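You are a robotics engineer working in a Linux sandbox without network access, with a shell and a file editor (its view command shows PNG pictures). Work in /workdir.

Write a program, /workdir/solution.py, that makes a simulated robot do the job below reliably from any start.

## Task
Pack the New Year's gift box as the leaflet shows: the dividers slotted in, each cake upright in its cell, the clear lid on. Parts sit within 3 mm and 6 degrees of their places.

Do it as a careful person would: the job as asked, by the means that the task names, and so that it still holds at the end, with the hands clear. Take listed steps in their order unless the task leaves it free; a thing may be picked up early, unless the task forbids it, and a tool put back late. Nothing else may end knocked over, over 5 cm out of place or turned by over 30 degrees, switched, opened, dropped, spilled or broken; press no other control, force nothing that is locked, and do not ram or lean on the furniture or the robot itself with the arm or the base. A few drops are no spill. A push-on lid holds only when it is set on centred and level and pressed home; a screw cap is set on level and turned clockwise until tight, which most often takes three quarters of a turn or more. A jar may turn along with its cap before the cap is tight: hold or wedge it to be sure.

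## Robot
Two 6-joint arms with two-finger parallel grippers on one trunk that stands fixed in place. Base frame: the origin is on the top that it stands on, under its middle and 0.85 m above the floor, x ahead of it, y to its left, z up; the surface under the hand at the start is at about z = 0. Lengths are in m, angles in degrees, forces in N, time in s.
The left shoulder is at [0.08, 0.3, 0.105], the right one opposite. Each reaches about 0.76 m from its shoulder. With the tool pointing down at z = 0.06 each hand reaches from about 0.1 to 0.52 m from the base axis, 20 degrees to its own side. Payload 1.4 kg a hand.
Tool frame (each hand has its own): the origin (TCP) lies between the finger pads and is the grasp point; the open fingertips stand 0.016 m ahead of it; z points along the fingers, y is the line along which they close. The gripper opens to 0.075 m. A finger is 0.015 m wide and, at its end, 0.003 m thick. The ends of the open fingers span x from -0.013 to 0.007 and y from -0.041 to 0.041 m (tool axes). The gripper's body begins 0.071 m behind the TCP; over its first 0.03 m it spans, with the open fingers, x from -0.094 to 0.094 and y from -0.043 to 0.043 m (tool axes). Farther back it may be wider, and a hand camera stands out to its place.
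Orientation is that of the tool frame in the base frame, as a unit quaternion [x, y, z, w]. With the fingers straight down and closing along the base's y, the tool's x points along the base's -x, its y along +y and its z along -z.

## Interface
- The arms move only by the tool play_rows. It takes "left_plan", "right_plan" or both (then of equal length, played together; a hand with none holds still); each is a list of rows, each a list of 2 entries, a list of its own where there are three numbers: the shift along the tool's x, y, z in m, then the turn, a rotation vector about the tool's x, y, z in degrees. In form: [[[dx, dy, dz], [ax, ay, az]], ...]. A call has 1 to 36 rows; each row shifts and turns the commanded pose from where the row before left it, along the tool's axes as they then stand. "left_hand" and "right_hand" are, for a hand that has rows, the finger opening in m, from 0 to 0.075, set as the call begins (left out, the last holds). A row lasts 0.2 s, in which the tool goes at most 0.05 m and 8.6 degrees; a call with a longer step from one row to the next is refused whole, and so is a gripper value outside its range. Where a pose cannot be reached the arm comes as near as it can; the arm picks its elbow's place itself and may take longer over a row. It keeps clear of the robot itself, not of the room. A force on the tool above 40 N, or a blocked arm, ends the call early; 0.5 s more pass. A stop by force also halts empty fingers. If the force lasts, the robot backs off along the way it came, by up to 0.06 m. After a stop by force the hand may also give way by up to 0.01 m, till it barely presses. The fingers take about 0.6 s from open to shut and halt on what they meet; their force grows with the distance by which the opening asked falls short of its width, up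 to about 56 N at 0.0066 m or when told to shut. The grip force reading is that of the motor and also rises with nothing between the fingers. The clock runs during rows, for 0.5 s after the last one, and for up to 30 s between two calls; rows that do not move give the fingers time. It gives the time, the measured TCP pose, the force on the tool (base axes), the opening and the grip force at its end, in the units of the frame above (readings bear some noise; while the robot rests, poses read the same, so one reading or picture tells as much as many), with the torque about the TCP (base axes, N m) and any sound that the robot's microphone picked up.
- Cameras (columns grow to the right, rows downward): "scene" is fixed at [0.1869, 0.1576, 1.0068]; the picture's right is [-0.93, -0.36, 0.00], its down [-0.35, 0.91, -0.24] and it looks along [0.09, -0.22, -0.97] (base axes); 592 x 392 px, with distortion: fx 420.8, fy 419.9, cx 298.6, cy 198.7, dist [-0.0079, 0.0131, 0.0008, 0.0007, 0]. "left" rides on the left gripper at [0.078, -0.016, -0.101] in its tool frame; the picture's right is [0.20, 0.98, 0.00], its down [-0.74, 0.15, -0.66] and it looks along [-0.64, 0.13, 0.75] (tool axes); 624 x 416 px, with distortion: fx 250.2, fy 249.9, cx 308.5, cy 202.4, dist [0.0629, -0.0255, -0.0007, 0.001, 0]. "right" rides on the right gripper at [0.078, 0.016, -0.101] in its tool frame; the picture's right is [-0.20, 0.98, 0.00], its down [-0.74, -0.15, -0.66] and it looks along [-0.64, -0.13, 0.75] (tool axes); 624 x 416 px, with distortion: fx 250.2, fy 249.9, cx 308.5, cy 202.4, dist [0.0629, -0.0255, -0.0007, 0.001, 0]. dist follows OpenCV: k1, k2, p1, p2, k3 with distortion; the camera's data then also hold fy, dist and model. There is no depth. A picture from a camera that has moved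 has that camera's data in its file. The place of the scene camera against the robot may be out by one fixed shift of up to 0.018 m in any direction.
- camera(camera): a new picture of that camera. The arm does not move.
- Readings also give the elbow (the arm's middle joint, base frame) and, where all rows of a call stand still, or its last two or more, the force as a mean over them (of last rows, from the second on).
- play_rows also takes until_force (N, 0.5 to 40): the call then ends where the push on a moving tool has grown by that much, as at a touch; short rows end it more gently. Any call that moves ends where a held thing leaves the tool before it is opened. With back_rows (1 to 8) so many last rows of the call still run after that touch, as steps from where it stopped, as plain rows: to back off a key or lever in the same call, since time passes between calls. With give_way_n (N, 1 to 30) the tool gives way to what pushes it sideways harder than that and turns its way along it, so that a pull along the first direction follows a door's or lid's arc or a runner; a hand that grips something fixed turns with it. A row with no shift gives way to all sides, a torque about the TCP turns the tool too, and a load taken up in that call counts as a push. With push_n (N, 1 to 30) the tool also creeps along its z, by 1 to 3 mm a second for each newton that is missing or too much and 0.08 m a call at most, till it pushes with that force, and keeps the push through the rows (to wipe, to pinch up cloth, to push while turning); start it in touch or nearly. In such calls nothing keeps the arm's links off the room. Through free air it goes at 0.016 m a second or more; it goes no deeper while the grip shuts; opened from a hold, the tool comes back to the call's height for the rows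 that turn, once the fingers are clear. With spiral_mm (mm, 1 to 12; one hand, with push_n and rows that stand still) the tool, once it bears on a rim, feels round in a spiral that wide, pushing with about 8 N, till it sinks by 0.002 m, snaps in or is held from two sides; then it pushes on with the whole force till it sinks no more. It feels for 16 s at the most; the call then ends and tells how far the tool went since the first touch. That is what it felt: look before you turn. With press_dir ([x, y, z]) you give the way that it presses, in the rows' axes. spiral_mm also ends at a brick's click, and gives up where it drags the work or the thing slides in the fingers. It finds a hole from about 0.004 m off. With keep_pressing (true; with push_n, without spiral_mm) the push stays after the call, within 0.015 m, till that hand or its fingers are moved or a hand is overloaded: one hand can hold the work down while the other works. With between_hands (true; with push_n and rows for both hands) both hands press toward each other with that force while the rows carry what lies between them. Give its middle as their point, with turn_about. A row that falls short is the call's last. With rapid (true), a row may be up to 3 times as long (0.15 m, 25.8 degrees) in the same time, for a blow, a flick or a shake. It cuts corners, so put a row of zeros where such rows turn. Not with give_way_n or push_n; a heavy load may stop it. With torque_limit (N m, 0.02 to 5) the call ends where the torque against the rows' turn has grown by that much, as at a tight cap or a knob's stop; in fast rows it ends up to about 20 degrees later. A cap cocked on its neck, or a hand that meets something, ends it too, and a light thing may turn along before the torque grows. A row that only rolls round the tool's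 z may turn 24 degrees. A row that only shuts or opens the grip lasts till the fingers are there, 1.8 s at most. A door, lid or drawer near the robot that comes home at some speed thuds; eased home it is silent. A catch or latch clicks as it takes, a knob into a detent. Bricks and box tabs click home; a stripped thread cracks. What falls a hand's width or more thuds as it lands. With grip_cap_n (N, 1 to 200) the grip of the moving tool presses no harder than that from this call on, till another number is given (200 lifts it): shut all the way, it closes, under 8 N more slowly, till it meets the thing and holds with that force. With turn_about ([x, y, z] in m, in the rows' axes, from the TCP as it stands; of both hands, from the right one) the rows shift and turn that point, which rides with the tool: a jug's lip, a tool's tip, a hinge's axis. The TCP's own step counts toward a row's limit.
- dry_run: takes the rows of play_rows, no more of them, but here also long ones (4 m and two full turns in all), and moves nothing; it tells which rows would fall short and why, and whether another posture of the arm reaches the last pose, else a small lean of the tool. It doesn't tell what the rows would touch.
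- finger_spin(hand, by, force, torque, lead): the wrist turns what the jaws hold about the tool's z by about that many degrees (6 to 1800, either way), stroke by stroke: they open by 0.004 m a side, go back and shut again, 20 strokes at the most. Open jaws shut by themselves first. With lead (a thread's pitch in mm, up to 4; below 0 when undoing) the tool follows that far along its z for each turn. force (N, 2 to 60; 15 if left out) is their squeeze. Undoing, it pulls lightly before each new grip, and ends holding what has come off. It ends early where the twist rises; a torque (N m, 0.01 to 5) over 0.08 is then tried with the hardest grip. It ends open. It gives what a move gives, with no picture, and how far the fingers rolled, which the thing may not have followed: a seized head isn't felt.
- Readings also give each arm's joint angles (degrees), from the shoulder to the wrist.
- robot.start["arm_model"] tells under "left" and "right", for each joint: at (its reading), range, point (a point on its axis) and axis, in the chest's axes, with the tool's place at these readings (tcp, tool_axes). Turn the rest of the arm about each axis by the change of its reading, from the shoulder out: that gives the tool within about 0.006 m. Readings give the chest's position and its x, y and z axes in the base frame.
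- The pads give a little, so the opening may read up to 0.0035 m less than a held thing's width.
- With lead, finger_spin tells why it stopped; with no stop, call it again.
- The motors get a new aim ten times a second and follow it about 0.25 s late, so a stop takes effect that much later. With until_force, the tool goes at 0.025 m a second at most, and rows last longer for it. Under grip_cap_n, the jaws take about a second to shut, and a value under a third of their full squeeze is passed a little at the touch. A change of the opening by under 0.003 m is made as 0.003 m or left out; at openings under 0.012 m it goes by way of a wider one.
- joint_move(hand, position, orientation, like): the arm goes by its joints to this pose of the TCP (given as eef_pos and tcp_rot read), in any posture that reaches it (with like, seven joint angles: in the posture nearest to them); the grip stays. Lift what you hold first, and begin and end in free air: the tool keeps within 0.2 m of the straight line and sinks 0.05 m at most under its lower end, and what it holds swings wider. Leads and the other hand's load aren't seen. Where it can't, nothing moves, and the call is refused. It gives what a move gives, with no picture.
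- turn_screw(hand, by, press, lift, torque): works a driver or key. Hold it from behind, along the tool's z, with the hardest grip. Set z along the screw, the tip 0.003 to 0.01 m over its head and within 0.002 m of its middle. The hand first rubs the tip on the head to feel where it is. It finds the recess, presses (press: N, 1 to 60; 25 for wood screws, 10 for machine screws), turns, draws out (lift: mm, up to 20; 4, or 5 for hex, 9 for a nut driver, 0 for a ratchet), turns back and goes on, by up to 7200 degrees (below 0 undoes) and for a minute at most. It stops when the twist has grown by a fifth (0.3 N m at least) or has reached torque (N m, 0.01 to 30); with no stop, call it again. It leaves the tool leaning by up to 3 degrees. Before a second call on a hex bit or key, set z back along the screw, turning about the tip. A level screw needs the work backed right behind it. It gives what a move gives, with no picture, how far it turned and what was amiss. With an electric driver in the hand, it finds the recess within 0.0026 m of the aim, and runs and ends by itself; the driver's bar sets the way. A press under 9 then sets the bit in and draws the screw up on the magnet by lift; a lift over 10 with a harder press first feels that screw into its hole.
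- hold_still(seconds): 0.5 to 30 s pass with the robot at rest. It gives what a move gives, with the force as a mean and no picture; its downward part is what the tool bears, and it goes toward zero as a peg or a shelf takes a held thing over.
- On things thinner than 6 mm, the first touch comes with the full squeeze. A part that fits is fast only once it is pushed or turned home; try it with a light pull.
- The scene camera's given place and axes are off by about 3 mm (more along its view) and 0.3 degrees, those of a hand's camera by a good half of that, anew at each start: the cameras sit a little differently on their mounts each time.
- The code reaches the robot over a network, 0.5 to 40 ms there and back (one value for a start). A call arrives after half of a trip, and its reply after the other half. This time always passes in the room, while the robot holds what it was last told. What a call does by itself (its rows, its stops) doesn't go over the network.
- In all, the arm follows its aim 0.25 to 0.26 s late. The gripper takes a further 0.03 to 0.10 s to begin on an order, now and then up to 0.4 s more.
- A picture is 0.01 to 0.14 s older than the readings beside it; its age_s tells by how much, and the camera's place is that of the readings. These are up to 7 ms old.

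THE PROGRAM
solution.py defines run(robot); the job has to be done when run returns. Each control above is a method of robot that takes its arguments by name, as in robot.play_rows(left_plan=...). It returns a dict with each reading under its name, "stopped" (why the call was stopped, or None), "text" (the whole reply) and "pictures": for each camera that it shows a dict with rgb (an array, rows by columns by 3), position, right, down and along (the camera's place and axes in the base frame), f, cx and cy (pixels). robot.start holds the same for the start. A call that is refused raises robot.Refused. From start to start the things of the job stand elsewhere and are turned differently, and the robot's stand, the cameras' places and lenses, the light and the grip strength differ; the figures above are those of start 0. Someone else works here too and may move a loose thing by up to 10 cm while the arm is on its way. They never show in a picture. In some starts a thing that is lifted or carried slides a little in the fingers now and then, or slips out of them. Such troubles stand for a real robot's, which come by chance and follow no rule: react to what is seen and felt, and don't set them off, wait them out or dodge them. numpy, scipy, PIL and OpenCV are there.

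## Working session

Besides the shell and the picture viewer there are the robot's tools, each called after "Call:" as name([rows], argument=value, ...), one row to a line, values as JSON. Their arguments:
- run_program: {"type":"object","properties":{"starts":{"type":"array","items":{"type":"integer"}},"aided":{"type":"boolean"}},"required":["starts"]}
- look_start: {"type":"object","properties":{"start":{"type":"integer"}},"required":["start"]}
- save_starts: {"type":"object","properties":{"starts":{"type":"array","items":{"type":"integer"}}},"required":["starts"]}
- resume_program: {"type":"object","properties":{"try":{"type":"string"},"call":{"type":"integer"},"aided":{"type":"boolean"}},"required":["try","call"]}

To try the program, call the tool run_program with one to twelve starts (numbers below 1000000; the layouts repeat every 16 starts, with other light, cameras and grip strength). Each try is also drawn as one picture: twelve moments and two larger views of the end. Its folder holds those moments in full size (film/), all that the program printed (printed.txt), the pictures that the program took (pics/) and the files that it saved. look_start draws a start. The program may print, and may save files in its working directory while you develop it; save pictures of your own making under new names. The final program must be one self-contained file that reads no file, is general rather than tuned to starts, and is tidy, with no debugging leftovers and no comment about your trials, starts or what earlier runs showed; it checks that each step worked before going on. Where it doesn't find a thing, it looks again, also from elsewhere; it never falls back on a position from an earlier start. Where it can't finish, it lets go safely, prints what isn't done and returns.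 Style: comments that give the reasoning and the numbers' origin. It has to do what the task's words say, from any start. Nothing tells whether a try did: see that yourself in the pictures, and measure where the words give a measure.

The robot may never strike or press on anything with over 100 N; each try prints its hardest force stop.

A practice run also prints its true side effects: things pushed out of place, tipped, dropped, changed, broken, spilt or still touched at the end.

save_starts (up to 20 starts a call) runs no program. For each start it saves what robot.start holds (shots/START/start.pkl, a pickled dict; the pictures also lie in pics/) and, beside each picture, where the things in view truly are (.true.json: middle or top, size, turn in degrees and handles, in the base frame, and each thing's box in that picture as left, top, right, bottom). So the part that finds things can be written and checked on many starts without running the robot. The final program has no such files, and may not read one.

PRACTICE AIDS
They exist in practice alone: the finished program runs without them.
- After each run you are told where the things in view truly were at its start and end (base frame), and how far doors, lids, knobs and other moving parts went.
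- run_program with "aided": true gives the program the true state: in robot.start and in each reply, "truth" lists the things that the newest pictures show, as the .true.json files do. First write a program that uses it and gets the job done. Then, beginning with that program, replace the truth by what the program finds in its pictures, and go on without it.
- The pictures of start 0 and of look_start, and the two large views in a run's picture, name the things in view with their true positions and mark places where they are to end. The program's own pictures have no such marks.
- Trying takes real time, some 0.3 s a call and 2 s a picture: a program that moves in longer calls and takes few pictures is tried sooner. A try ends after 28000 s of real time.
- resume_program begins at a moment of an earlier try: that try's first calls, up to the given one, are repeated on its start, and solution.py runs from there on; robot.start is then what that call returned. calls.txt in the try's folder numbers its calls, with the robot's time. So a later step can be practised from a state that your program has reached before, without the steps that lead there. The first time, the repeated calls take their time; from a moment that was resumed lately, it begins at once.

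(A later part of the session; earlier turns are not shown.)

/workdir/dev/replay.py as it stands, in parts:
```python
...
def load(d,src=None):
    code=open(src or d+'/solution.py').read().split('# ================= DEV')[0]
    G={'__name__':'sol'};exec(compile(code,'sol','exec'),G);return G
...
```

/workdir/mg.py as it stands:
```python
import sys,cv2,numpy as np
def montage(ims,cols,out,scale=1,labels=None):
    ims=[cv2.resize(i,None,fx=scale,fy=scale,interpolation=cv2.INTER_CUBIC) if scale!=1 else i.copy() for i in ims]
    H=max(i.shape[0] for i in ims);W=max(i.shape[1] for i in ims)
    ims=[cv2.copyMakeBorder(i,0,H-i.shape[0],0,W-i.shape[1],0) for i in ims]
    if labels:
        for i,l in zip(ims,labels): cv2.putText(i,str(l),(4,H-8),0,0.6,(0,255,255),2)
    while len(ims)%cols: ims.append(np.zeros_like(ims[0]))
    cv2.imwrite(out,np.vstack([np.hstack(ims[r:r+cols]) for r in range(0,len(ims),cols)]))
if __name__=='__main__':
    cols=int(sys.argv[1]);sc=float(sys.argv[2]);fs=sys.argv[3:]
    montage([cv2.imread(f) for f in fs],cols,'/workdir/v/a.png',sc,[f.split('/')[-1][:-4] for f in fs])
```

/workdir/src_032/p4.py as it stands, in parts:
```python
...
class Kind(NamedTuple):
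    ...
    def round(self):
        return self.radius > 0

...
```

Call:
run_program(starts=[124,125], aided=true)

```text
start 124: the program ran to its end; ended at 904 s after 744 calls; force stops 0; side effects: none; picture: runs/033_start124/film.png
truly, at the start (base frame, m): long divider middle [0.439, -0.189, 0.025], turned -97.0 degrees; short divider middle [0.407, -0.185, 0.025], turned -97.0 degrees; short divider middle [0.375, -0.181, 0.025], turned -97.0 degrees; short divider middle [0.344, -0.177, 0.025], turned -97.0 degrees; green tea cake middle [0.262, 0.112, 0.03], turned -7.0 degrees; canele middle [0.397, 0.158, 0.03], turned -7.0 degrees; strawberry cake middle [0.484, -0.23, 0.03], turned -7.0 degrees; canele middle [0.334, 0.166, 0.03], turned -7.0 degrees; canele middle [0.389, 0.096, 0.03], turned -7.0 degrees; strawberry cake middle [0.27, 0.175, 0.03], turned -7.0 degrees; canele middle [0.326, 0.104, 0.03], turned -7.0 degrees; green tea cake middle [0.494, -0.151, 0.03], turned -7.0 degrees; gift box lid middle [0.492, 0.046, 0.044], turned -97.0 degrees; shop scale tare button middle [0.428, 0.291, 0.064], slid to -0.0 (shut 0.0, open 0.002); rusk pouch middle [0.305, -0.374, 0.011], turned -99.0 degrees; shop scale middle [0.578, 0.332, 0.21], turned -97.0 degrees
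truly, at the end (base frame, m): long divider middle [0.261, -0.151, 0.03], turned -97.0 degrees; short divider middle [0.255, -0.195, 0.03], turned 173.0 degrees; short divider middle [0.261, -0.151, 0.03], turned 173.0 degrees; short divider middle [0.267, -0.108, 0.03], turned 172.0 degrees; green tea cake middle [0.291, -0.089, 0.035], turned -25.0 degrees; canele middle [0.238, -0.171, 0.035], turned -78.0 degrees; strawberry cake middle [0.28, -0.176, 0.035], turned 13.0 degrees; canele middle [0.248, -0.084, 0.035], turned -46.0 degrees; canele middle [0.274, -0.22, 0.035], turned -36.0 degrees; strawberry cake middle [0.243, -0.127, 0.035], turned -70.0 degrees; canele middle [0.285, -0.133, 0.035], turned -27.0 degrees; green tea cake middle [0.23, -0.214, 0.035], turned -24.0 degrees; gift box lid middle [0.261, -0.152, 0.049], turned -98.0 degrees; rusk pouch middle [0.305, -0.374, 0.011], turned -99.0 degrees; rusk pouch middle [0.29, -0.487, 0.011], turned -94.0 degrees; shop scale tare button middle [0.428, 0.291, 0.064], slid to -0.0 (shut 0.0, open 0.002)
truly, parts that move: shop scale tare button slides from 0 (shut) to 2 (open) mm: -0 at the start, -0 to -0 on the way, -0 at the end
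23 slot_in no 0
29 slot_in no 0
35 slot_in no 0
41 slot_in no 0
47 slot_in no 0
53 slot_in no 0
53 put no 0
62 set_down no 0
150 slot_in no 2
156 slot_in no 2
162 slot_in no 2
168 slot_in no 2
174 slot_in no 2
180 slot_in no 2
180 put no 2
317 set_in no 5
323 set_in no 5
329 set_in no 5
335 set_in no 5
341 set_in no 5
347 set_in no 5
347 put no 5
553 sits no 9
668 cover no 12
674 cover no 12
679 cover no 12
684 cover no 12
689 cover no 12
694 cover no 12
694 put no 12

start 125: the program ran to its end; ended at 1018 s after 878 calls; force stops 0; side effects: none; picture: runs/033_start125/film.png
truly, at the start (base frame, m): long divider middle [0.442, -0.18, 0.025], turned -97.0 degrees; short divider middle [0.41, -0.176, 0.025], turned -97.0 degrees; short divider middle [0.379, -0.172, 0.025], turned -97.0 degrees; short divider middle [0.347, -0.168, 0.025], turned -97.0 degrees; green tea cake middle [0.264, 0.121, 0.03], turned -7.0 degrees; canele middle [0.399, 0.167, 0.03], turned -7.0 degrees; strawberry cake middle [0.487, -0.221, 0.03], turned -7.0 degrees; canele middle [0.336, 0.176, 0.03], turned -7.0 degrees; canele middle [0.391, 0.105, 0.03], turned -7.0 degrees; strawberry cake middle [0.272, 0.184, 0.03], turned -7.0 degrees; canele middle [0.328, 0.113, 0.03], turned -7.0 degrees; green tea cake middle [0.497, -0.141, 0.03], turned -7.0 degrees; gift box lid middle [0.494, 0.056, 0.044], turned -97.0 degrees; shop scale tare button middle [0.43, 0.301, 0.064], slid to -0.0 (shut 0.0, open 0.002); rusk pouch middle [0.309, -0.365, 0.011], turned -99.0 degrees; shop scale middle [0.58, 0.342, 0.21], turned -97.0 degrees
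truly, at the end (base frame, m): long divider middle [0.266, -0.143, 0.03], turned -98.0 degrees; short divider middle [0.259, -0.186, 0.03], turned 173.0 degrees; short divider middle [0.265, -0.143, 0.03], turned 173.0 degrees; short divider middle [0.271, -0.099, 0.03], turned 173.0 degrees; green tea cake middle [0.295, -0.08, 0.035], turned -25.0 degrees; canele middle [0.242, -0.161, 0.035], turned -81.0 degrees; strawberry cake middle [0.284, -0.168, 0.035], turned 15.0 degrees; canele middle [0.253, -0.075, 0.035], turned -46.0 degrees; canele middle [0.279, -0.21, 0.035], turned -33.0 degrees; strawberry cake middle [0.246, -0.116, 0.035], turned -46.0 degrees; canele middle [0.291, -0.124, 0.035], turned -34.0 degrees; green tea cake middle [0.234, -0.206, 0.035], turned -34.0 degrees; gift box lid middle [0.267, -0.143, 0.049], turned -97.0 degrees; rusk pouch middle [0.309, -0.365, 0.011], turned -99.0 degrees; rusk pouch middle [0.295, -0.478, 0.011], turned -94.0 degrees; shop scale tare button middle [0.43, 0.301, 0.064], slid to -0.0 (shut 0.0, open 0.002)
truly, parts that move: shop scale tare button slides from 0 (shut) to 2 (open) mm: -0 at the start, -0 to -0 on the way, -0 at the end
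23 slot_in no 0
29 slot_in no 0
35 slot_in no 0
41 slot_in no 0
47 slot_in no 0
53 slot_in no 0
53 put no 0
138 slot_in no 2
144 slot_in no 2
150 slot_in no 2
156 slot_in no 2
162 slot_in no 2
168 slot_in no 2
168 put no 2
305 set_in no 5
311 set_in no 5
317 set_in no 5
323 set_in no 5
329 set_in no 5
335 set_in no 5
335 put no 5
639 take no 11
672 lost 11
698 lost 11
720 lost 11
751 lost 11
808 cover no 12
813 cover no 12
818 cover no 12
823 cover no 12
828 cover no 12
833 cover no 12
833 put no 12
```

```bash
cd /workdir && python3 dev/check.py 033; BOX="(200,60,480,300)" S=1.6 COLS=4 python3 dev/replay.py 033_start125 640 775 655 693 | grep "thing\|load\|fingers\| go" | awk '/fingers/{f=f" "$4"/"$5; next} {if(f!=""){print pp; print p; print "   F" f; f=""; n=3} if(n>0){print; n--} pp=p; p=$0}' | cut -c1-140
```

```text
033_start124 744 OK  l0.0 s0.9 s0.0 s0.7 g0.8 g1.1 s0.5 s1.3 c1.3 c1.1 c1.4 c1.7 L1.0
033_start125 878 OK  l1.0 s0.7 s0.0 s0.9 g0.2 g1.1 s0.5 s2.5 c1.5 c1.2 c1.8 c1.9 L2.0


   F 75.0/0.1
642 go r z119 miss [-0.7 -0.2 -1 0.1 0.1 0 ]
643 go r z151 miss [0.8 -0.2 -1.4 0 -0.5 1 ]
646 go r z88 miss [-0.5 2.1 1 -0.5 -0.1 -0.2]
651 thing True [192.6 77.3 -0.5 0 0 34.3] T [194.3 75.2 0 ] tilt 0 0/0 78/83
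653 thing True [193.5 77.4 -0.3 0 0 34.3] T [194.3 75.2 0 ] tilt 0 0/0 87/90
   F 35.0/0.0 32.1/0.7 37.1/0.1 34.2/0.1 31.3/0.1 36.2/0.1 33.2/0.0 30.4/1.2
666 go r z86 miss [0.6 -0.2 2.3 0 -0.1 0 ]
667 load False box [193.6 78 27.7 -0 -0.1 34.3] held [13 -0.1 43.8] T [194.3 75.2 0 ] tilt 0 0/0 3/64 24/84
666 go r z86 miss [0.6 -0.2 2.3 0 -0.1 0 ]
667 load False box [193.6 78 27.7 -0 -0.1 34.3] held [13 -0.1 43.8] T [194.3 75.2 0 ] tilt 0 0/0 3/64 24/84
   F 39.3/0.0
674 go r z114 miss [-1.4 -0.1 0.3 0.1 -0.2 0.1]
675 go r z151 miss [0.4 -0.3 -0.7 0.1 -0.5 0.9]
678 go r z88 miss [-1.2 1.9 0.8 -0.3 -0.3 -0.2]
682 go r z56 miss [-0.4 0.1 0.2 0.1 -0 0.1]
683 thing True [192.3 77.5 -0.6 0 0 34.4] T [193.2 76.1 0 ] tilt 0 0/0 83/87
   F 35.0/0.0 32.1/0.5 37.1/0.1 34.2/0.0 31.3/0.8
692 go r z87 miss [-0.1 -0.2 1 0 0.4 -0 ]
693 load False box [192.6 77.5 29.1 -0 0.4 34.4] held [17.3 -0 43 ] T [194.3 75.2 0 ] tilt 0 0/0 4/80 22/92
692 go r z87 miss [-0.1 -0.2 1 0 0.4 -0 ]
693 load False box [192.6 77.5 29.1 -0 0.4 34.4] held [17.3 -0 43 ] T [194.3 75.2 0 ] tilt 0 0/0 4/80 22/92
   F 40.1/0.1
700 go r z119 miss [-0.7 -0.3 -0.4 0.1 -0.2 0.1]
701 go r z151 miss [0.5 -1.4 -1.4 0.5 -0.5 0.9]
704 go r z88 miss [0.2 1.5 0.3 -0.2 -0.2 -0.2]
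708 go r z56 miss [-0.4 -0.3 0.3 0.1 -0 0.2]
709 thing True [192.4 77.9 -0.7 0 0 34.4] T [193.2 76.1 0 ] tilt 0 0/0 73/83
   F 35.0/0.0 32.1/1.0
714 go r z86 miss [-0.7 -0.2 0.5 0 0.2 0.1]
715 load False box [193.4 77.7 29.8 -0 0.2 34.3] held [16.1 -0 42.5] T [194.4 74.2 0 ] tilt 0 0/0 7/73 20/94
714 go r z86 miss [-0.7 -0.2 0.5 0 0.2 0.1]
715 load False box [193.4 77.7 29.8 -0 0.2 34.3] held [16.1 -0 42.5] T [194.4 74.2 0 ] tilt 0 0/0 7/73 20/94
   F 41.0/0.1
722 go r z118 miss [-1 -0.3 -0.3 0 -0.1 0 ]
723 go r z151 miss [-0 -1.7 -0.6 0.4 -0.5 0.9]
726 go r z88 miss [-0.5 1 1.2 -0.3 -0 -0.3]
736 go r z56 miss [-0.8 -0.1 -0 0.1 -0 -0.2]
737 thing True [193.1 77.4 -0.6 0 0 34.4] T [193.3 75.1 0 ] tilt 0 0/0 72/81
   F 35.0/0.0 32.0/0.0 37.1/0.1 34.0/0.1 31.1/1.1
746 go r z87 miss [-1.1 -0.1 -1.8 -0 -0.3 0 ]
747 load False box [193.5 77.6 32.1 0 -0.3 34.4] held [15.2 0.1 44 ] T [194.4 74.2 0 ] tilt 0 0/0 3/71 20/99
746 go r z87 miss [-1.1 -0.1 -1.8 -0 -0.3 0 ]
747 load False box [193.5 77.6 32.1 0 -0.3 34.4] held [15.2 0.1 44 ] T [194.4 74.2 0 ] tilt 0 0/0 3/71 20/99
   F 39.9/0.1
753 go r z119 miss [-0.2 -0.2 0.6 0.1 -0.2 0.1]
754 go r z151 miss [0.7 -1.3 -2.2 0.2 -1.1 1.1]
757 go r z88 miss [-0 1.9 0.3 -0.2 -0.1 -0.2]
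761 go r z56 miss [0.2 -0.2 0.2 0.1 -0 0.1]
762 thing True [192.4 76.7 -0.8 0 0 34.3] T [193.3 75.1 0 ] tilt 0 0/0 80/90
   F 35.0/0.1 32.1/0.0 37.1/0.1 34.2/0.1 31.3/0.8 36.2/0.1 33.2/0.0 30.4/1.3
775 go r z87 miss [0.4 -0.1 -1.1 0 -0.1 0 ]
```

View /workdir/v/a.png

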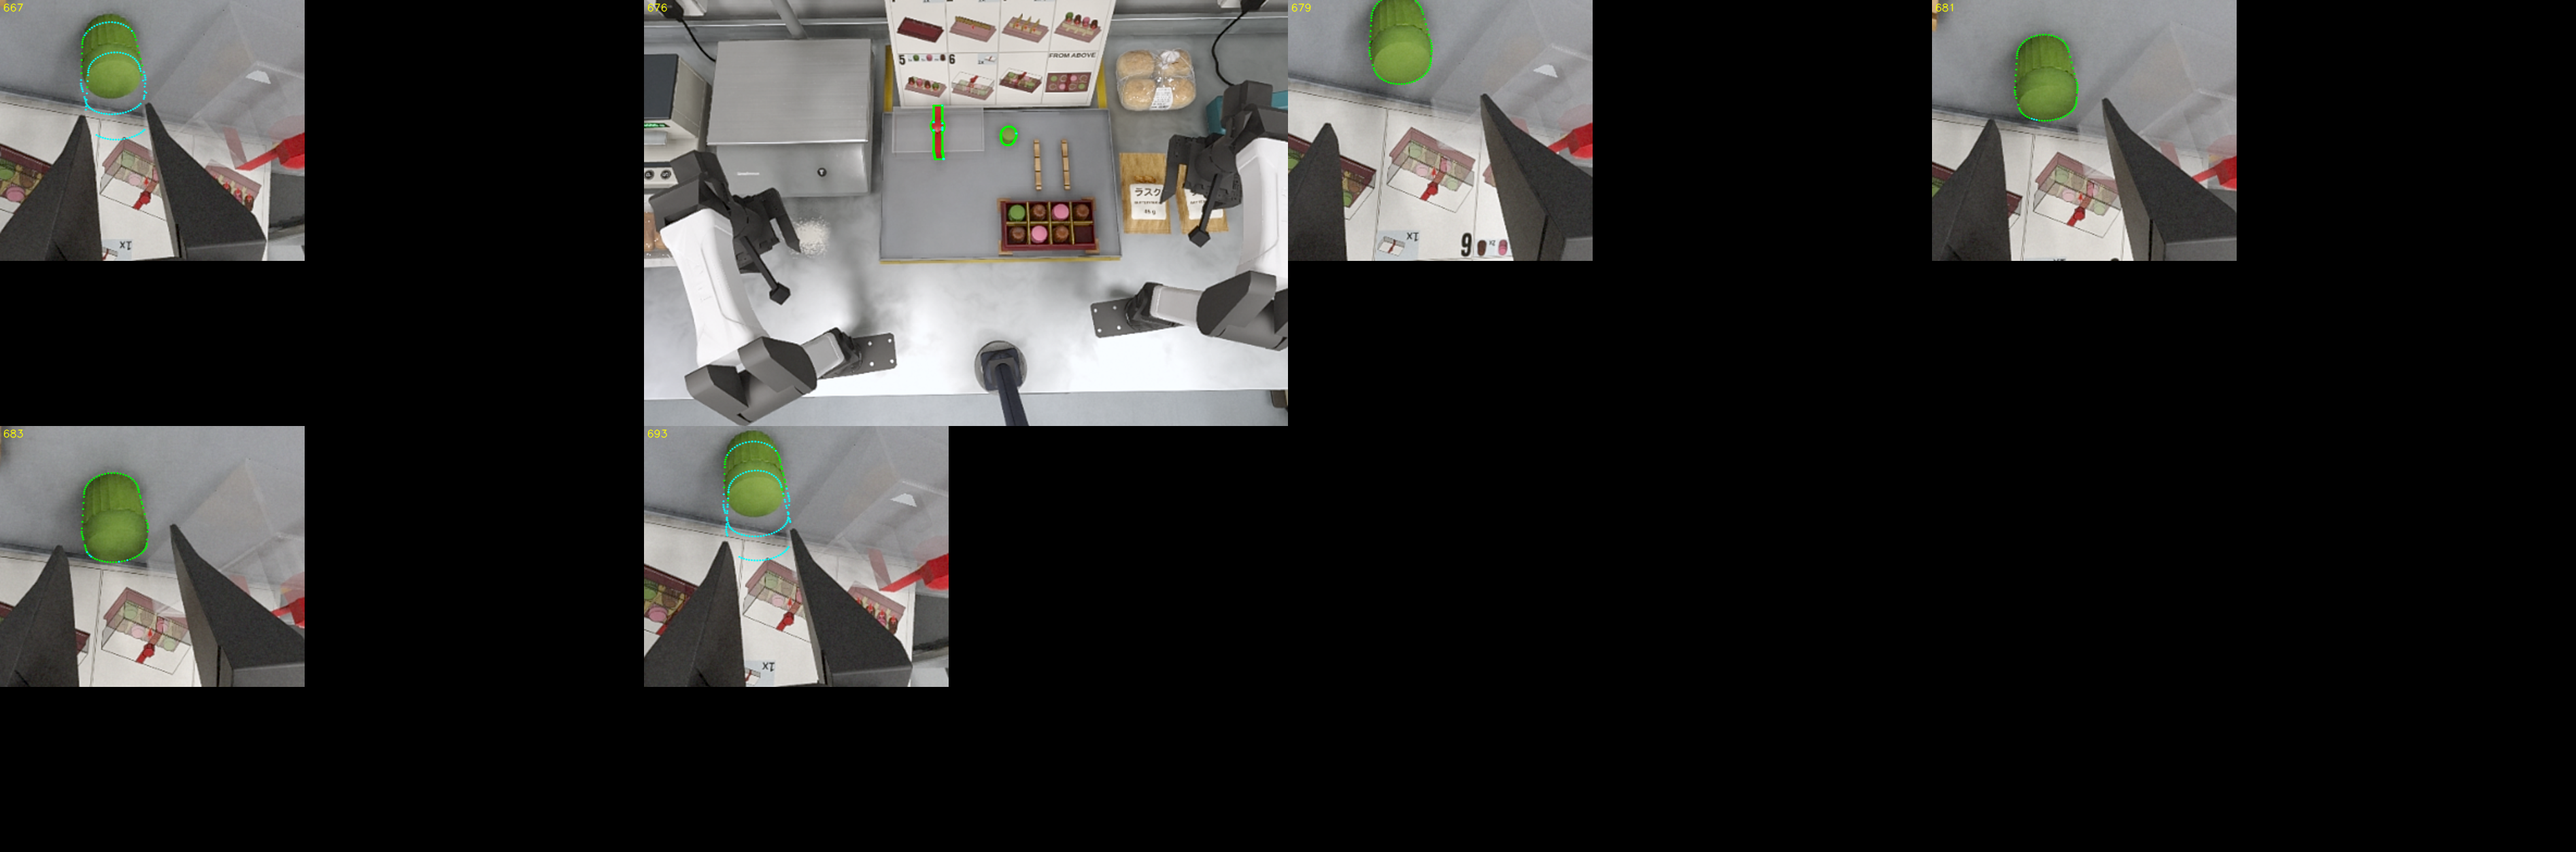

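```bash
cd /workdir && python3 - <<'E'
import pickle,numpy as np
s,L=pickle.load(open('runs/033_start125/log.pkl','rb'))
for a,b in((652,667),(682,693),(708,715),(761,776)):
    for i in range(a,b):
        n,k,r=L[i-1]
        if n=='camera' or (r['right_opening']>.0325 and i>a+2): continue
        t=min([t for t in r['truth'] if 'green' in t['name']],key=lambda t:-t['centre'][0])
        print(i,r['right_opening'],r['right_grip_force'],r['right_eef_pos'],r['right_joint angles'][1:6],t['centre'],t['tilt'],t.get('yaw'),t['size'])
    print()
E
```

```text
652 0.0541 0.1 [0.4648, -0.1014, 0.0488] [35.0, 0.0, 75.5, 52.3, 91.1] [0.468, -0.092, 0.03] 0 -6.0 [0.033, 0.033, 0.038]
654 0.0541 0.0 [0.4647, -0.1013, 0.0487] [35.0, 0.0, 75.6, 52.2, 91.2] [0.468, -0.092, 0.03] 0 -6.0 [0.033, 0.033, 0.038]
656 0.0321 0.7 [0.4647, -0.1014, 0.0488] [35.0, 0.0, 75.6, 52.2, 91.3] [0.467, -0.091, 0.03] 0 -6.0 [0.033, 0.033, 0.038]
657 0.0321 0.4 [0.4647, -0.1014, 0.0488] [35.0, 0.0, 75.6, 52.2, 91.3] [0.467, -0.091, 0.03] 0 -6.0 [0.033, 0.033, 0.038]
660 0.0313 0.1 [0.4647, -0.1014, 0.0488] [35.0, 0.0, 75.6, 52.2, 91.3] [0.467, -0.091, 0.03] 0 -7.0 [0.033, 0.033, 0.038]
661 0.0313 1.5 [0.4647, -0.1014, 0.0488] [35.0, 0.0, 75.6, 52.2, 91.3] [0.467, -0.091, 0.03] 0 -7.0 [0.033, 0.033, 0.038]
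664 0.0304 1.2 [0.4648, -0.1014, 0.0488] [35.0, 0.0, 75.6, 52.2, 91.3] [0.467, -0.091, 0.03] 0 -7.0 [0.033, 0.033, 0.038]
665 0.0304 1.3 [0.4648, -0.1014, 0.0488] [35.0, 0.0, 75.6, 52.2, 91.3] [0.467, -0.091, 0.03] 0 -7.0 [0.033, 0.033, 0.038]
666 0.0303 0.0 [0.4656, -0.1011, 0.0767] [34.7, 0.0, 69.7, 58.4, 91.2] [0.467, -0.091, 0.03] 0 -8.0 [0.033, 0.033, 0.038]

682 0.0541 0.1 [0.4674, -0.1004, 0.0491] [34.9, 0.0, 75.8, 51.3, 91.7] [0.467, -0.091, 0.03] 0 -8.0 [0.033, 0.033, 0.038]
684 0.0541 0.0 [0.4682, -0.1001, 0.0493] [34.9, 0.0, 75.8, 51.2, 91.7] [0.467, -0.091, 0.03] 0 -8.0 [0.033, 0.033, 0.038]
686 0.0321 0.5 [0.4682, -0.0999, 0.0493] [34.9, 0.0, 75.7, 51.2, 91.7] [0.467, -0.091, 0.03] 0 -8.0 [0.033, 0.033, 0.038]
687 0.0321 0.1 [0.4682, -0.0999, 0.0493] [34.9, 0.0, 75.7, 51.2, 91.7] [0.467, -0.091, 0.03] 0 -8.0 [0.033, 0.033, 0.038]
690 0.0313 0.8 [0.4682, -0.1, 0.0493] [34.9, 0.0, 75.7, 51.2, 91.7] [0.468, -0.091, 0.03] 0 -9.0 [0.033, 0.033, 0.038]
691 0.0313 1.3 [0.4682, -0.0999, 0.0493] [34.9, 0.0, 75.7, 51.2, 91.7] [0.468, -0.091, 0.03] 0 -9.0 [0.033, 0.033, 0.038]
692 0.0311 0.0 [0.4684, -0.1001, 0.0792] [35.0, 0.0, 68.8, 58.5, 91.7] [0.467, -0.091, 0.03] 0 -9.0 [0.033, 0.033, 0.038]

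708 0.0541 0.1 [0.4675, -0.1006, 0.0482] [34.9, 0.0, 76.0, 51.1, 91.6] [0.467, -0.091, 0.03] 0 -9.0 [0.033, 0.033, 0.038]
710 0.0541 0.0 [0.4681, -0.1008, 0.0482] [35.0, 0.0, 75.9, 51.1, 91.6] [0.467, -0.091, 0.03] 0 -9.0 [0.033, 0.033, 0.038]
712 0.0321 1.0 [0.468, -0.1007, 0.0482] [34.9, 0.0, 75.9, 51.0, 91.6] [0.468, -0.092, 0.03] 0 -9.0 [0.033, 0.033, 0.038]
713 0.0321 0.7 [0.468, -0.1007, 0.0482] [34.9, 0.0, 75.9, 51.0, 91.6] [0.468, -0.092, 0.03] 0 -10.0 [0.033, 0.033, 0.038]
714 0.032 0.1 [0.4684, -0.1006, 0.0789] [35.0, 0.0, 68.8, 58.5, 91.6] [0.467, -0.092, 0.03] 0 -11.0 [0.033, 0.033, 0.038]

761 0.0541 0.1 [0.4668, -0.1024, 0.0483] [34.6, 0.0, 76.5, 51.0, 91.6] [0.467, -0.092, 0.03] 0 -11.0 [0.033, 0.033, 0.038]
763 0.0541 0.0 [0.467, -0.1017, 0.0483] [34.6, 0.0, 76.5, 50.8, 91.6] [0.467, -0.092, 0.03] 0 -11.0 [0.033, 0.033, 0.038]
765 0.0321 0.0 [0.467, -0.1016, 0.0484] [34.6, 0.0, 76.4, 50.9, 91.6] [0.467, -0.092, 0.03] 0 -11.0 [0.033, 0.033, 0.038]
766 0.0321 0.1 [0.467, -0.1016, 0.0484] [34.6, 0.0, 76.4, 50.9, 91.6] [0.467, -0.092, 0.03] 0 -11.0 [0.033, 0.033, 0.038]
769 0.0313 0.8 [0.4668, -0.1015, 0.0483] [34.5, 0.0, 76.5, 50.8, 91.7] [0.467, -0.092, 0.03] 0 -11.0 [0.033, 0.033, 0.038]
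770 0.0313 0.3 [0.4668, -0.1015, 0.0484] [34.5, 0.0, 76.5, 50.8, 91.7] [0.467, -0.092, 0.03] 0 -11.0 [0.033, 0.033, 0.038]
773 0.0304 1.3 [0.4671, -0.1016, 0.0485] [34.6, 0.0, 76.4, 50.9, 91.7] [0.467, -0.092, 0.03] 0 -11.0 [0.033, 0.033, 0.038]
774 0.0304 1.1 [0.4671, -0.1016, 0.0485] [34.6, 0.0, 76.4, 50.9, 91.7] [0.467, -0.092, 0.03] 0 -11.0 [0.033, 0.033, 0.038]
775 0.0304 0.9 [0.466, -0.1017, 0.0799] [33.9, 0.0, 70.4, 57.7, 91.7] [0.466, -0.092, 0.061] 0 -12.0 [0.033, 0.033, 0.038]
```

```bash
cd /workdir && ls runs | sed 's/_.*//' | sort | uniq -c | tail -14 | tr '\n' ' '; python3 - <<'E'
import pickle,numpy as np,glob
D={}
for f in sorted(glob.glob('runs/0[123]*/log.pkl')):
    try: s,L=pickle.load(open(f,'rb'))
    except Exception: continue
    for e in L:
        if len(e)!=3: continue
        n,k,r=e
        if n!='play_rows' or isinstance(r,str): continue
        for side in('left','right'):
            if side+'_plan' not in k: continue
            o=1000*r[side+'_opening'];p=np.array(r[side+'_eef_pos'])
            T=[t for t in r.get('truth',[]) if ('cake' in t['name'] or 'canele' in t['name']) and np.linalg.norm(np.array(t['centre'])+(0,0,.024)-p)<.022]
            if T and 15<o<33: D.setdefault(('canele' if T[0]['name']=='canele' else 'cup',int(round(o))),[]).append(r[side+'_grip_force'])
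print()
for k in sorted(D): print(k,len(D[k]),np.percentile(D[k],[10,50,90,100]).round(1))
E
```

```text
      1 020       1 021       1 022       1 023       1 024       1 025       1 026       1 027       1 028       1 029       4 030       8 031      12 032       2 033 
('canele', 28) 854 [ 1.3  2.3  3.9 13.4]
('canele', 29) 983 [ 0.2  1.5  3.3 12.8]
('canele', 30) 49 [0.  0.1 0.1 0.8]
('canele', 31) 73 [0.  0.1 0.1 0.2]
('canele', 32) 167 [0.  0.1 0.1 0.2]
('canele', 33) 19 [0.  0.1 0.1 0.2]
('cup', 25) 13 [2.4 2.8 3.  3.1]
('cup', 26) 12 [0.3 2.2 2.7 2.7]
('cup', 27) 35 [2.1 4.2 5.8 7. ]
('cup', 28) 95 [ 2.   3.3  4.3 13.2]
('cup', 29) 325 [ 1.3  2.2  3.  12.3]
('cup', 30) 542 [0.8 1.3 1.8 3.4]
('cup', 31) 770 [0.5 1.  1.6 2.3]
('cup', 32) 238 [0.  0.4 0.9 1.9]
('cup', 33) 19 [0.  0.1 0.1 0.8]
```

```bash
cd /workdir; cat build.sh; wc -l src/*.py; cat src/p1.py src/p2.py
```

```text
#!/bin/sh
# build.sh [final | HOOK]
cd /workdir/src; cat p1.py p2.py p3.py p4.py p5.py > ../solution.py
[ -f "../dev/hook_$1.py" ] && cat "../dev/hook_$1.py" >> ../solution.py
[ "$1" = final ] || cat log.py >> ../solution.py; python3 -m py_compile ../solution.py
   36 src/log.py
  114 src/p1.py
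  304 src/p2.py
  341 src/p3.py
  152 src/p4.py
  509 src/p5.py
 1456 total
"""Pack the New Year's gift box: long divider, short dividers, cakes, lid.

The scene camera tells roughly where things are.  The joint readings are off by
up to 2 cm and 6 degrees, so each arm learns its own error from what its hand
camera sees of the box, and every grasp and every placing is aimed from close
by, by fitting the outlines of the things to that camera's picture.

Lengths are in mm and angles in degrees throughout; only the calls to the robot
are in m.  A pose is a 4 x 4 matrix.  A thing's frame lies in the middle of its
foot, with z up.
"""
from contextlib import suppress
from itertools import product
from typing import NamedTuple

import cv2
import numpy as np
from scipy.ndimage import correlate1d, gaussian_filter1d
from scipy.spatial.transform import Rotation


class Unfinished(Exception):
    """The job cannot be carried on."""


# ---------------------------------------------------------------- geometry

def rigid(shift=(0, 0, 0), turn=(0, 0, 0)):
    """The pose with this shift and this rotation vector."""
    pose = np.eye(4)
    pose[:3, :3] = cv2.Rodrigues(np.radians(np.array(turn, float)))[0]
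    pose[:3, 3] = shift
    return pose


def nudge(six):
    return rigid(six[:3], six[3:])


def six_of(pose):
    """Shift and rotation vector of a pose: the inverse of nudge."""
    turn = Rotation.from_matrix(pose[:3, :3]).as_rotvec(degrees=True)
    return np.r_[pose[:3, 3], turn]


def inverse(pose):
    back = np.eye(4)
    back[:3, :3] = pose[:3, :3].T
    back[:3, 3] = -pose[:3, :3].T @ pose[:3, 3]
    return back


def moved(pose, points):
    return np.asarray(points, float) @ pose[:3, :3].T + pose[:3, 3]


def upright(place, yaw=0.0):
    return rigid(place, (0, 0, yaw))


def raised(pose, height):
    return rigid((0, 0, height)) @ pose


def yaw_of(pose):
    return np.degrees(np.arctan2(pose[1, 0], pose[0, 0]))


def wrapped(angle, period=360):
    return (angle + period / 2) % period - period / 2


def spread(*sigmas):
    """The covariance of independent errors of these sizes."""
    return np.diag(np.square(np.array(sigmas, float)))


def slopes(function, at, step=1e-3):
    """The value of a vector function and its derivatives, by differences."""
    value = function(at)
    columns = [function(at + step * unit) - value for unit in np.eye(len(at))]
    return value, np.array(columns).T / step


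def dots(start, end, pitch=4.0):
    """Points about pitch apart along a line, without its two ends."""
    start, end = np.array(start, float), np.array(end, float)
    count = max(1, round(np.linalg.norm(end - start) / pitch))
    return start + np.outer((np.arange(count) + 0.5) / count, end - start)


def prism(face, depth, pitch=4.0):
    """Points along the edges of a flat polygon swept through the vector depth."""
    face = np.array(face, float)
    points = [face, face + depth]
    for corner, following in zip(face, np.roll(face, -1, 0)):
        side = dots(corner, following, pitch)
        points += [side, side + depth, dots(corner, corner + depth, pitch)]
    return np.vstack(points)


def rectangle(half_x, half_y, z):
    return np.array([(half_x, half_y, z), (-half_x, half_y, z),
                     (-half_x, -half_y, z), (half_x, -half_y, z)], float)


def lathe(profile):
    """Points on a round body, from (radius, z) pairs up its side."""
    profile = np.array(profile, float)
    rings = np.vstack([profile] + [dots(a, b) for a, b in zip(profile, profile[1:])])
    angles = np.radians(np.arange(0, 360, 6))
    return np.array([(r * np.cos(a), r * np.sin(a), z) for r, z in rings for a in angles])


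# ---------------------------------------------------------------- pictures

# Colours in the plane of (R - G, G - B) / brightness, read off the pictures:
# the hue, the distances from it at which the likeness starts to fall and is
# gone, and the saturations between which the likeness rises from 0 to 1.
COLOURS = {
    "box": (-4, 12, 22, 0.02, 0.20),
    "ribbon": (-2, 10, 20, 0.30, 0.55),
    "gold": (68, 14, 24, 0.02, 0.18),
    "green": (114, 14, 28, 0.02, 0.24),
    "pink": (-15, 5, 14, 0.02, 0.17),
    "brown": (20, 10, 20, 0.02, 0.12),
}


class Picture:
    """One camera picture, with its lens and the camera's reported pose."""

    def __init__(self, data):
        rgb = np.array(data["rgb"], np.float32)
        # Tray, counter and gripper are grey: they give the camera's colour cast.
        high, low = rgb.max(2), rgb.min(2)
        grey = rgb[(high - low < 0.25 * high) & (low > 30) & (high < 240)]
        if len(grey):
            rgb /= np.median(grey / grey.mean(1, keepdims=True), 0)
        self.rgb = rgb
        self.rows, self.columns = rgb.shape[:2]
        red, green, blue = cv2.GaussianBlur(rgb, (0, 0), 0.7).transpose(2, 0, 1)
        total = red + green + blue + 30  # the 30 calms the grain of dark parts
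        self.hue = np.degrees(np.arctan2(green - blue, red - green))
        self.saturation = np.hypot(red - green, green - blue) / total
        self.light = np.log(rgb.max(2) + 15)
        self.focal = np.array([data["f"], data.get("fy", data["f"])])
        self.centre = np.array([data["cx"], data["cy"]])
        self.distortion = np.array(data.get("dist", np.zeros(5)))
        axes = np.array([data["right"], data["down"], data["along"]]).T
        self.pose = rigid(1000 * np.array(data["position"]),
                          Rotation.from_matrix(axes).as_rotvec(degrees=True))
        self.hidden = np.zeros(rgb.shape[:2], np.uint8)
        self.likenesses = {}

    def likeness(self, colour):
        """For each pixel, from 0 to 1, how much it has this colour."""
        if colour not in self.likenesses:
            hue, near, far, pale, full = COLOURS[colour]
            by_hue = (far - abs(wrapped(self.hue - hue))) / (far - near)
            by_saturation = (self.saturation - pale) / (full - pale)
            likeness = by_hue.clip(0, 1) * by_saturation.clip(0, 1)
            if colour == "brown":
                # Where gold borders on red, their mix makes a thin brown line.
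                likeness = cv2.morphologyEx(likeness, cv2.MORPH_OPEN, np.ones((3, 3)))
            self.likenesses[colour] = likeness
        return self.likenesses[colour]

    def project(self, points):
        """Pixels of points that are given in the camera's frame."""
        depth = np.maximum(points[..., 2], 10)
        x, y = points[..., 0] / depth, points[..., 1] / depth
        k1, k2, p1, p2, k3 = self.distortion
        r2 = np.minimum(x * x + y * y, 2.6)  # the lens model ends at the corners
        radial = 1 + r2 * (k1 + r2 * (k2 + r2 * k3))
        bent = [x * radial + 2 * p1 * x * y + p2 * (r2 + 2 * x * x),
                y * radial + 2 * p2 * x * y + p1 * (r2 + 2 * y * y)]
        return np.stack(bent, -1) * self.focal + self.centre

    def normals(self, points, tangents):
        """Pixels of points on edges, and the edges' unit normals there."""
        pixels = self.project(points)
        along = self.project(points + 0.1 * tangents) - pixels
        along /= np.linalg.norm(along, axis=1, keepdims=True) + 1e-12
        return pixels, np.c_[along[:, 1], -along[:, 0]]

    def covering(self, pieces, margin=2):
        """A mask of what convex pieces (camera frame) cover, margin px wider."""
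        mask = np.zeros_like(self.hidden)
        for piece in pieces:
            pixels = self.project(piece).clip(-3000, 3000).round().astype(np.int32)
            cv2.fillConvexPoly(mask, cv2.convexHull(pixels), 1)
        return cv2.dilate(mask, np.ones((2 * margin + 1,) * 2, np.uint8))

    def shows(self, pixels, hidden):
        """Which pixels lie in the picture and outside the mask hidden."""
        u, v = pixels.round().astype(int).T
        inside = (u > 3) & (u < self.columns - 4) & (v > 3) & (v < self.rows - 4)
        inside[inside] = hidden[v[inside], u[inside]] == 0
        return inside

    def find_edges(self, field, pixels, normals, span, least):
        """Seek along each normal, within span px, an edge at which field falls.

        Returns the places, and whether it falls by more than least there.
        """
        steps = np.arange(-span - 4, span + 4.01, 0.5)
        lines = pixels[:, None] + normals[:, None] * steps[:, None]
        aside = normals[:, None, ::-1] * (-1, 1)
        levels, colours = (np.mean([sampled(image, lines + k * aside) for k in (-1, 0, 1)], 0)
                           for image in (field, self.rgb))
        # Glare and shade blur a likeness by some px.  So its fall, from 3 px
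        # before to 3 px behind, only picks among the steps in the plain colours.
        fall = correlate1d(levels, -np.sign(np.arange(-6, 7)) / 6, axis=1)
        step = np.linalg.norm(gaussian_filter1d(colours, 1.5, axis=1, order=1), axis=2)
        peaks = (step >= np.roll(step, 1, 1)) & (step >= np.roll(step, -1, 1)) & (step > 0.5)
        # Of two edges that are alike, the nearer one is the likelier.
        nearness = (abs(steps) <= span + 0.5) * (1 - 0.3 * np.square(steps / (span + 2)))
        rank = peaks * (fall > least) * fall * step ** 0.4 * nearness
        best = 1 + rank[:, 1:-1].argmax(1)
        before, at, after = (step[np.arange(len(best)), best + k] for k in (-1, 0, 1))
        vertex = (before - after) / (2 * (before - 2 * at + after) - 1e-9)
        offset = steps[best] + 0.5 * vertex.clip(-1, 1)
        return pixels + normals * offset[:, None], rank.max(1) > 0


def sampled(image, pixels):
    return cv2.remap(image, pixels.astype(np.float32), None, cv2.INTER_LINEAR,
                     borderMode=cv2.BORDER_REPLICATE)


# ---------------------------------------------------------------- shapes

class Shape:
    """A body of one colour, as convex pieces given by points on their edges."""

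    def __init__(self, colour, pieces):
        self.colour = colour
        self.pieces = pieces
        self.points = np.vstack(pieces)

    def squeezed(self, share):
        return Shape(self.colour, [piece * (1, share, 1) for piece in self.pieces])

    def seen_from(self, pose):
        return [moved(pose, piece) for piece in self.pieces]

    def outline(self, picture, pose):
        """The points on the outline at pose (camera frame), their pixels and normals."""
        flats, hulls = [], []
        for piece in self.seen_from(pose):
            flat = piece[:, :2] / np.maximum(piece[:, 2:], 10)
            corners = flat[cv2.convexHull(flat.astype(np.float32), returnPoints=False)[:, 0]]
            sides = np.roll(corners, -1, 0) - corners
            sides /= np.linalg.norm(sides, axis=1, keepdims=True) + 1e-12
            outward = np.c_[sides[:, 1], -sides[:, 0]]
            flats.append(flat)
            hulls.append((outward, (outward * corners).sum(1)))
        points, tangents = [], []
        for piece, flat, (outward, reach) in zip(self.pieces, flats, hulls):
            beyond = flat @ outward.T - reach
            on_hull = beyond.max(1) > -1e-4
            normal = outward[beyond.argmax(1)][on_hull]
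            # An edge is part of the outline if no piece lies 2 px outside of it.
            probes = flat[on_hull] + normal * 2 / picture.focal
            free = np.all([(probes @ n.T - d).max(1) > 0 for n, d in hulls], 0)
            points.append(piece[on_hull][free])
            tangents.append(normal[free] @ [(0, 1, 0), (-1, 0, 0)])
        points = np.vstack(points)
        return points, *picture.normals(moved(pose, points), np.vstack(tangents))

    def edge_sets(self, picture, pose, span):
        """What to seek: (points, pixels, normals, field, least fall per px)."""
        yield *self.outline(picture, pose), picture.likeness(self.colour), 0.08


class BoxShape(Shape):
    """The box: walls 3 thick and 27 high on a flange, 176 x 88 inside."""

    def __init__(self):
        super().__init__("box", [prism(rectangle(47, 91, 7), (0, 0, 20)),
                                 prism(rectangle(52.3, 96.3, 0.8), (0, 0, 6.2))])
        corners = rectangle(44, 88, 27)
        sides = [dots(a, b)[1:-1] for a, b in zip(corners, np.roll(corners, -1, 0))]
        self.inner = np.vstack(sides)
        self.inner_along = np.vstack([np.gradient(side, axis=0) / 4 for side in sides])

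    def edge_sets(self, picture, pose, span):
        points, pixels, normals = self.outline(picture, pose)
        # Wooden brackets, 25 long, cover the flange at its corners.
        bare = (points[:, 2] > 26) | (abs(points[:, 0]) < 28) | (abs(points[:, 1]) < 70)
        yield points[bare], pixels[bare], normals[bare], picture.likeness("box"), 0.08
        if span < 5:
            # The walls' top is a light band.  Its inner edge can be told from
            # the outer one where the band is over 3 px wide.
            along = self.inner_along
            pixels, normals = picture.normals(moved(pose, self.inner), along @ pose[:3, :3].T)
            outer = picture.project(moved(pose, self.inner + 3 * np.cross(along, (0, 0, 1))))
            wide = ((pixels - outer) * normals).sum(1) > 3
            yield self.inner[wide], pixels[wide], normals[wide], picture.light, 0.04


class FingerShape:
    """The edges of the wide open fingers that their own camera sees against the room."""

    # Ends of those edges in the tool frame, with y counted from the finger's
    # inner face; measured in the hand cameras' pictures.
    TIP, KNEE, ROOT = (6.81, 2.81, 15.89), (6.99, 7.45, -11.1), (6.89, 25.42, -54)
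    BACK = (3.99, 0.31, 17.38), (-6.59, -0.4, 13.54), (-49, 2.14, -33.89)

    def __init__(self, mount):
        edges = [(self.KNEE, self.TIP), (self.ROOT, self.KNEE), self.BACK[:2], self.BACK[1:]]
        points, tangents = [], []
        for side in (1, -1):
            for start, end in edges:
                line = (dots(start, end, 3.5)[1:-1] + (0, 37.5, 0)) * (1, side, 1)
                along = np.subtract(start, end) * (side, 1, side)
                points.append(line)
                tangents.append(np.tile(along / np.linalg.norm(along), (len(line), 1)))
        # Kept in the frame of the reported camera, whose error is what is fitted.
        self.points = moved(inverse(mount), np.vstack(points))
        self.tangents = np.vstack(tangents) @ mount[:3, :3]

    def edge_sets(self, picture, pose, span):
        edges = picture.normals(moved(pose, self.points), self.tangents @ pose[:3, :3].T)
        yield self.points, *edges, -picture.light, 0.05


def card_shape(length, slotted):
    """A card 27 high and 2 thick along x; its corners are cut off at the slots' level."""
    end, plain = length / 2, 27 - slotted
    cut = slotted + np.sign(plain - slotted) * 3
    face = [(end, -1, plain), (-end, -1, plain), (-end, -1, cut), (2 - end, -1, slotted),
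            (end - 2, -1, slotted), (end, -1, cut)]
    return Shape("gold", [prism(face, (0, 2, 0), 2.5)])


def cup_cake_shape(colour):
    return Shape(colour, [lathe([(14.7, 0.5), (16.7, 25), (15, 34), (8, 37.7)])])


class LidShape(Shape):
    """The lid is clear; what shows is the ribbon round its middle, and the bow."""

    def __init__(self):
        top = prism(rectangle(51.5, 9.1, 47.9), (0, 0, 0.3), 3)
        bow = lathe([(13.2, 48.2), (14.5, 61.7), (10.5, 64.3)])[::2]
        sides = [prism(rectangle(0.15, 9.1, 0) + (x, 0, 0), (0, 0, 48.2), 3) for x in (-51.5, 51.5)]
        super().__init__("ribbon", [top, bow, *sides])
        # Down the walls the ribbon shows from outside only.
        self.views = [Shape("ribbon", [top, bow, *side]) for side in (sides[:1], [], sides[1:])]

    def outline(self, picture, pose):
        return self.views[np.digitize(inverse(pose)[0, 3], (-51.5, 51.5))].outline(picture, pose)


BOX = BoxShape()


class Fit:
    """The pose (camera frame) at which a shape's edges best meet a picture's.

    guess and covariance, the latter for a nudge in the shape's own frame, say
    what was known before.  The edges are first sought as far off as that
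    allows, then in ever narrower spans.  Results: pose, change (the nudge from
    guess), covariance, due (edge points that should show), met (those that
    do, within a pixel).
    """

    def __init__(self, picture, shape, guess, covariance, hidden=0):
        hidden = picture.hidden | hidden
        self.change, self.covariance = np.zeros(6), covariance
        self.pose, self.due, self.met = guess, 0, 0
        prior = np.linalg.inv(covariance)
        sample = shape.points[::len(shape.points) // 20]
        _, motion = slopes(lambda x: picture.project(moved(guess @ nudge(x), sample)).ravel(),
                           self.change)
        doubt = np.sqrt(np.percentile(np.sum(motion @ covariance * motion, 1), 75))
        for span in [s for s in (30, 16, 8) if s < 4 * doubt] + [4, 2.5, 2]:
            points, normals, found, due = self.measure(picture, shape, span, hidden)
            if len(points) < 6:
                self.met = 0
                return

            def misses(change):
                pixels = picture.project(moved(guess @ nudge(change), points))
                return ((pixels - found) * normals).sum(1)

            # Single points are good to 0.2 px, but err alike along an edge, so
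            # each counts as 1 px.  Cauchy weights fade out the wrong ones.
            scale = max(0.5, span / 4)
            for _ in range(4):
                miss, slope = slopes(misses, self.change)
                weighted = slope.T / (4 * (scale ** 2 + miss ** 2))
                self.covariance = np.linalg.inv(weighted @ slope + prior)
                self.change = self.change - self.covariance @ (weighted @ miss + prior @ self.change)
            self.pose = guess @ nudge(self.change)
            self.due, self.met = due, int(np.sum(abs(misses(self.change)) < 1))

    def measure(self, picture, shape, span, hidden):
        parts, due = [(np.zeros((0, 3)), np.zeros((0, 2)), np.zeros((0, 2)))], 0
        for points, pixels, normals, field, least in shape.edge_sets(picture, self.pose, span):
            shown = picture.shows(pixels, hidden)
            due += shown.sum()
            if shown.any():
                found, clear = picture.find_edges(field, pixels[shown], normals[shown], span, least)
                clear &= picture.shows(found, hidden)
                parts.append((points[shown][clear], normals[shown][clear], found[clear]))
        return *(np.vstack(part) for part in zip(*parts)), due

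    @property
    def share(self):
        return self.met / max(self.due, 1)

    def good(self, count, share):
        return self.met >= count and self.share >= share
```

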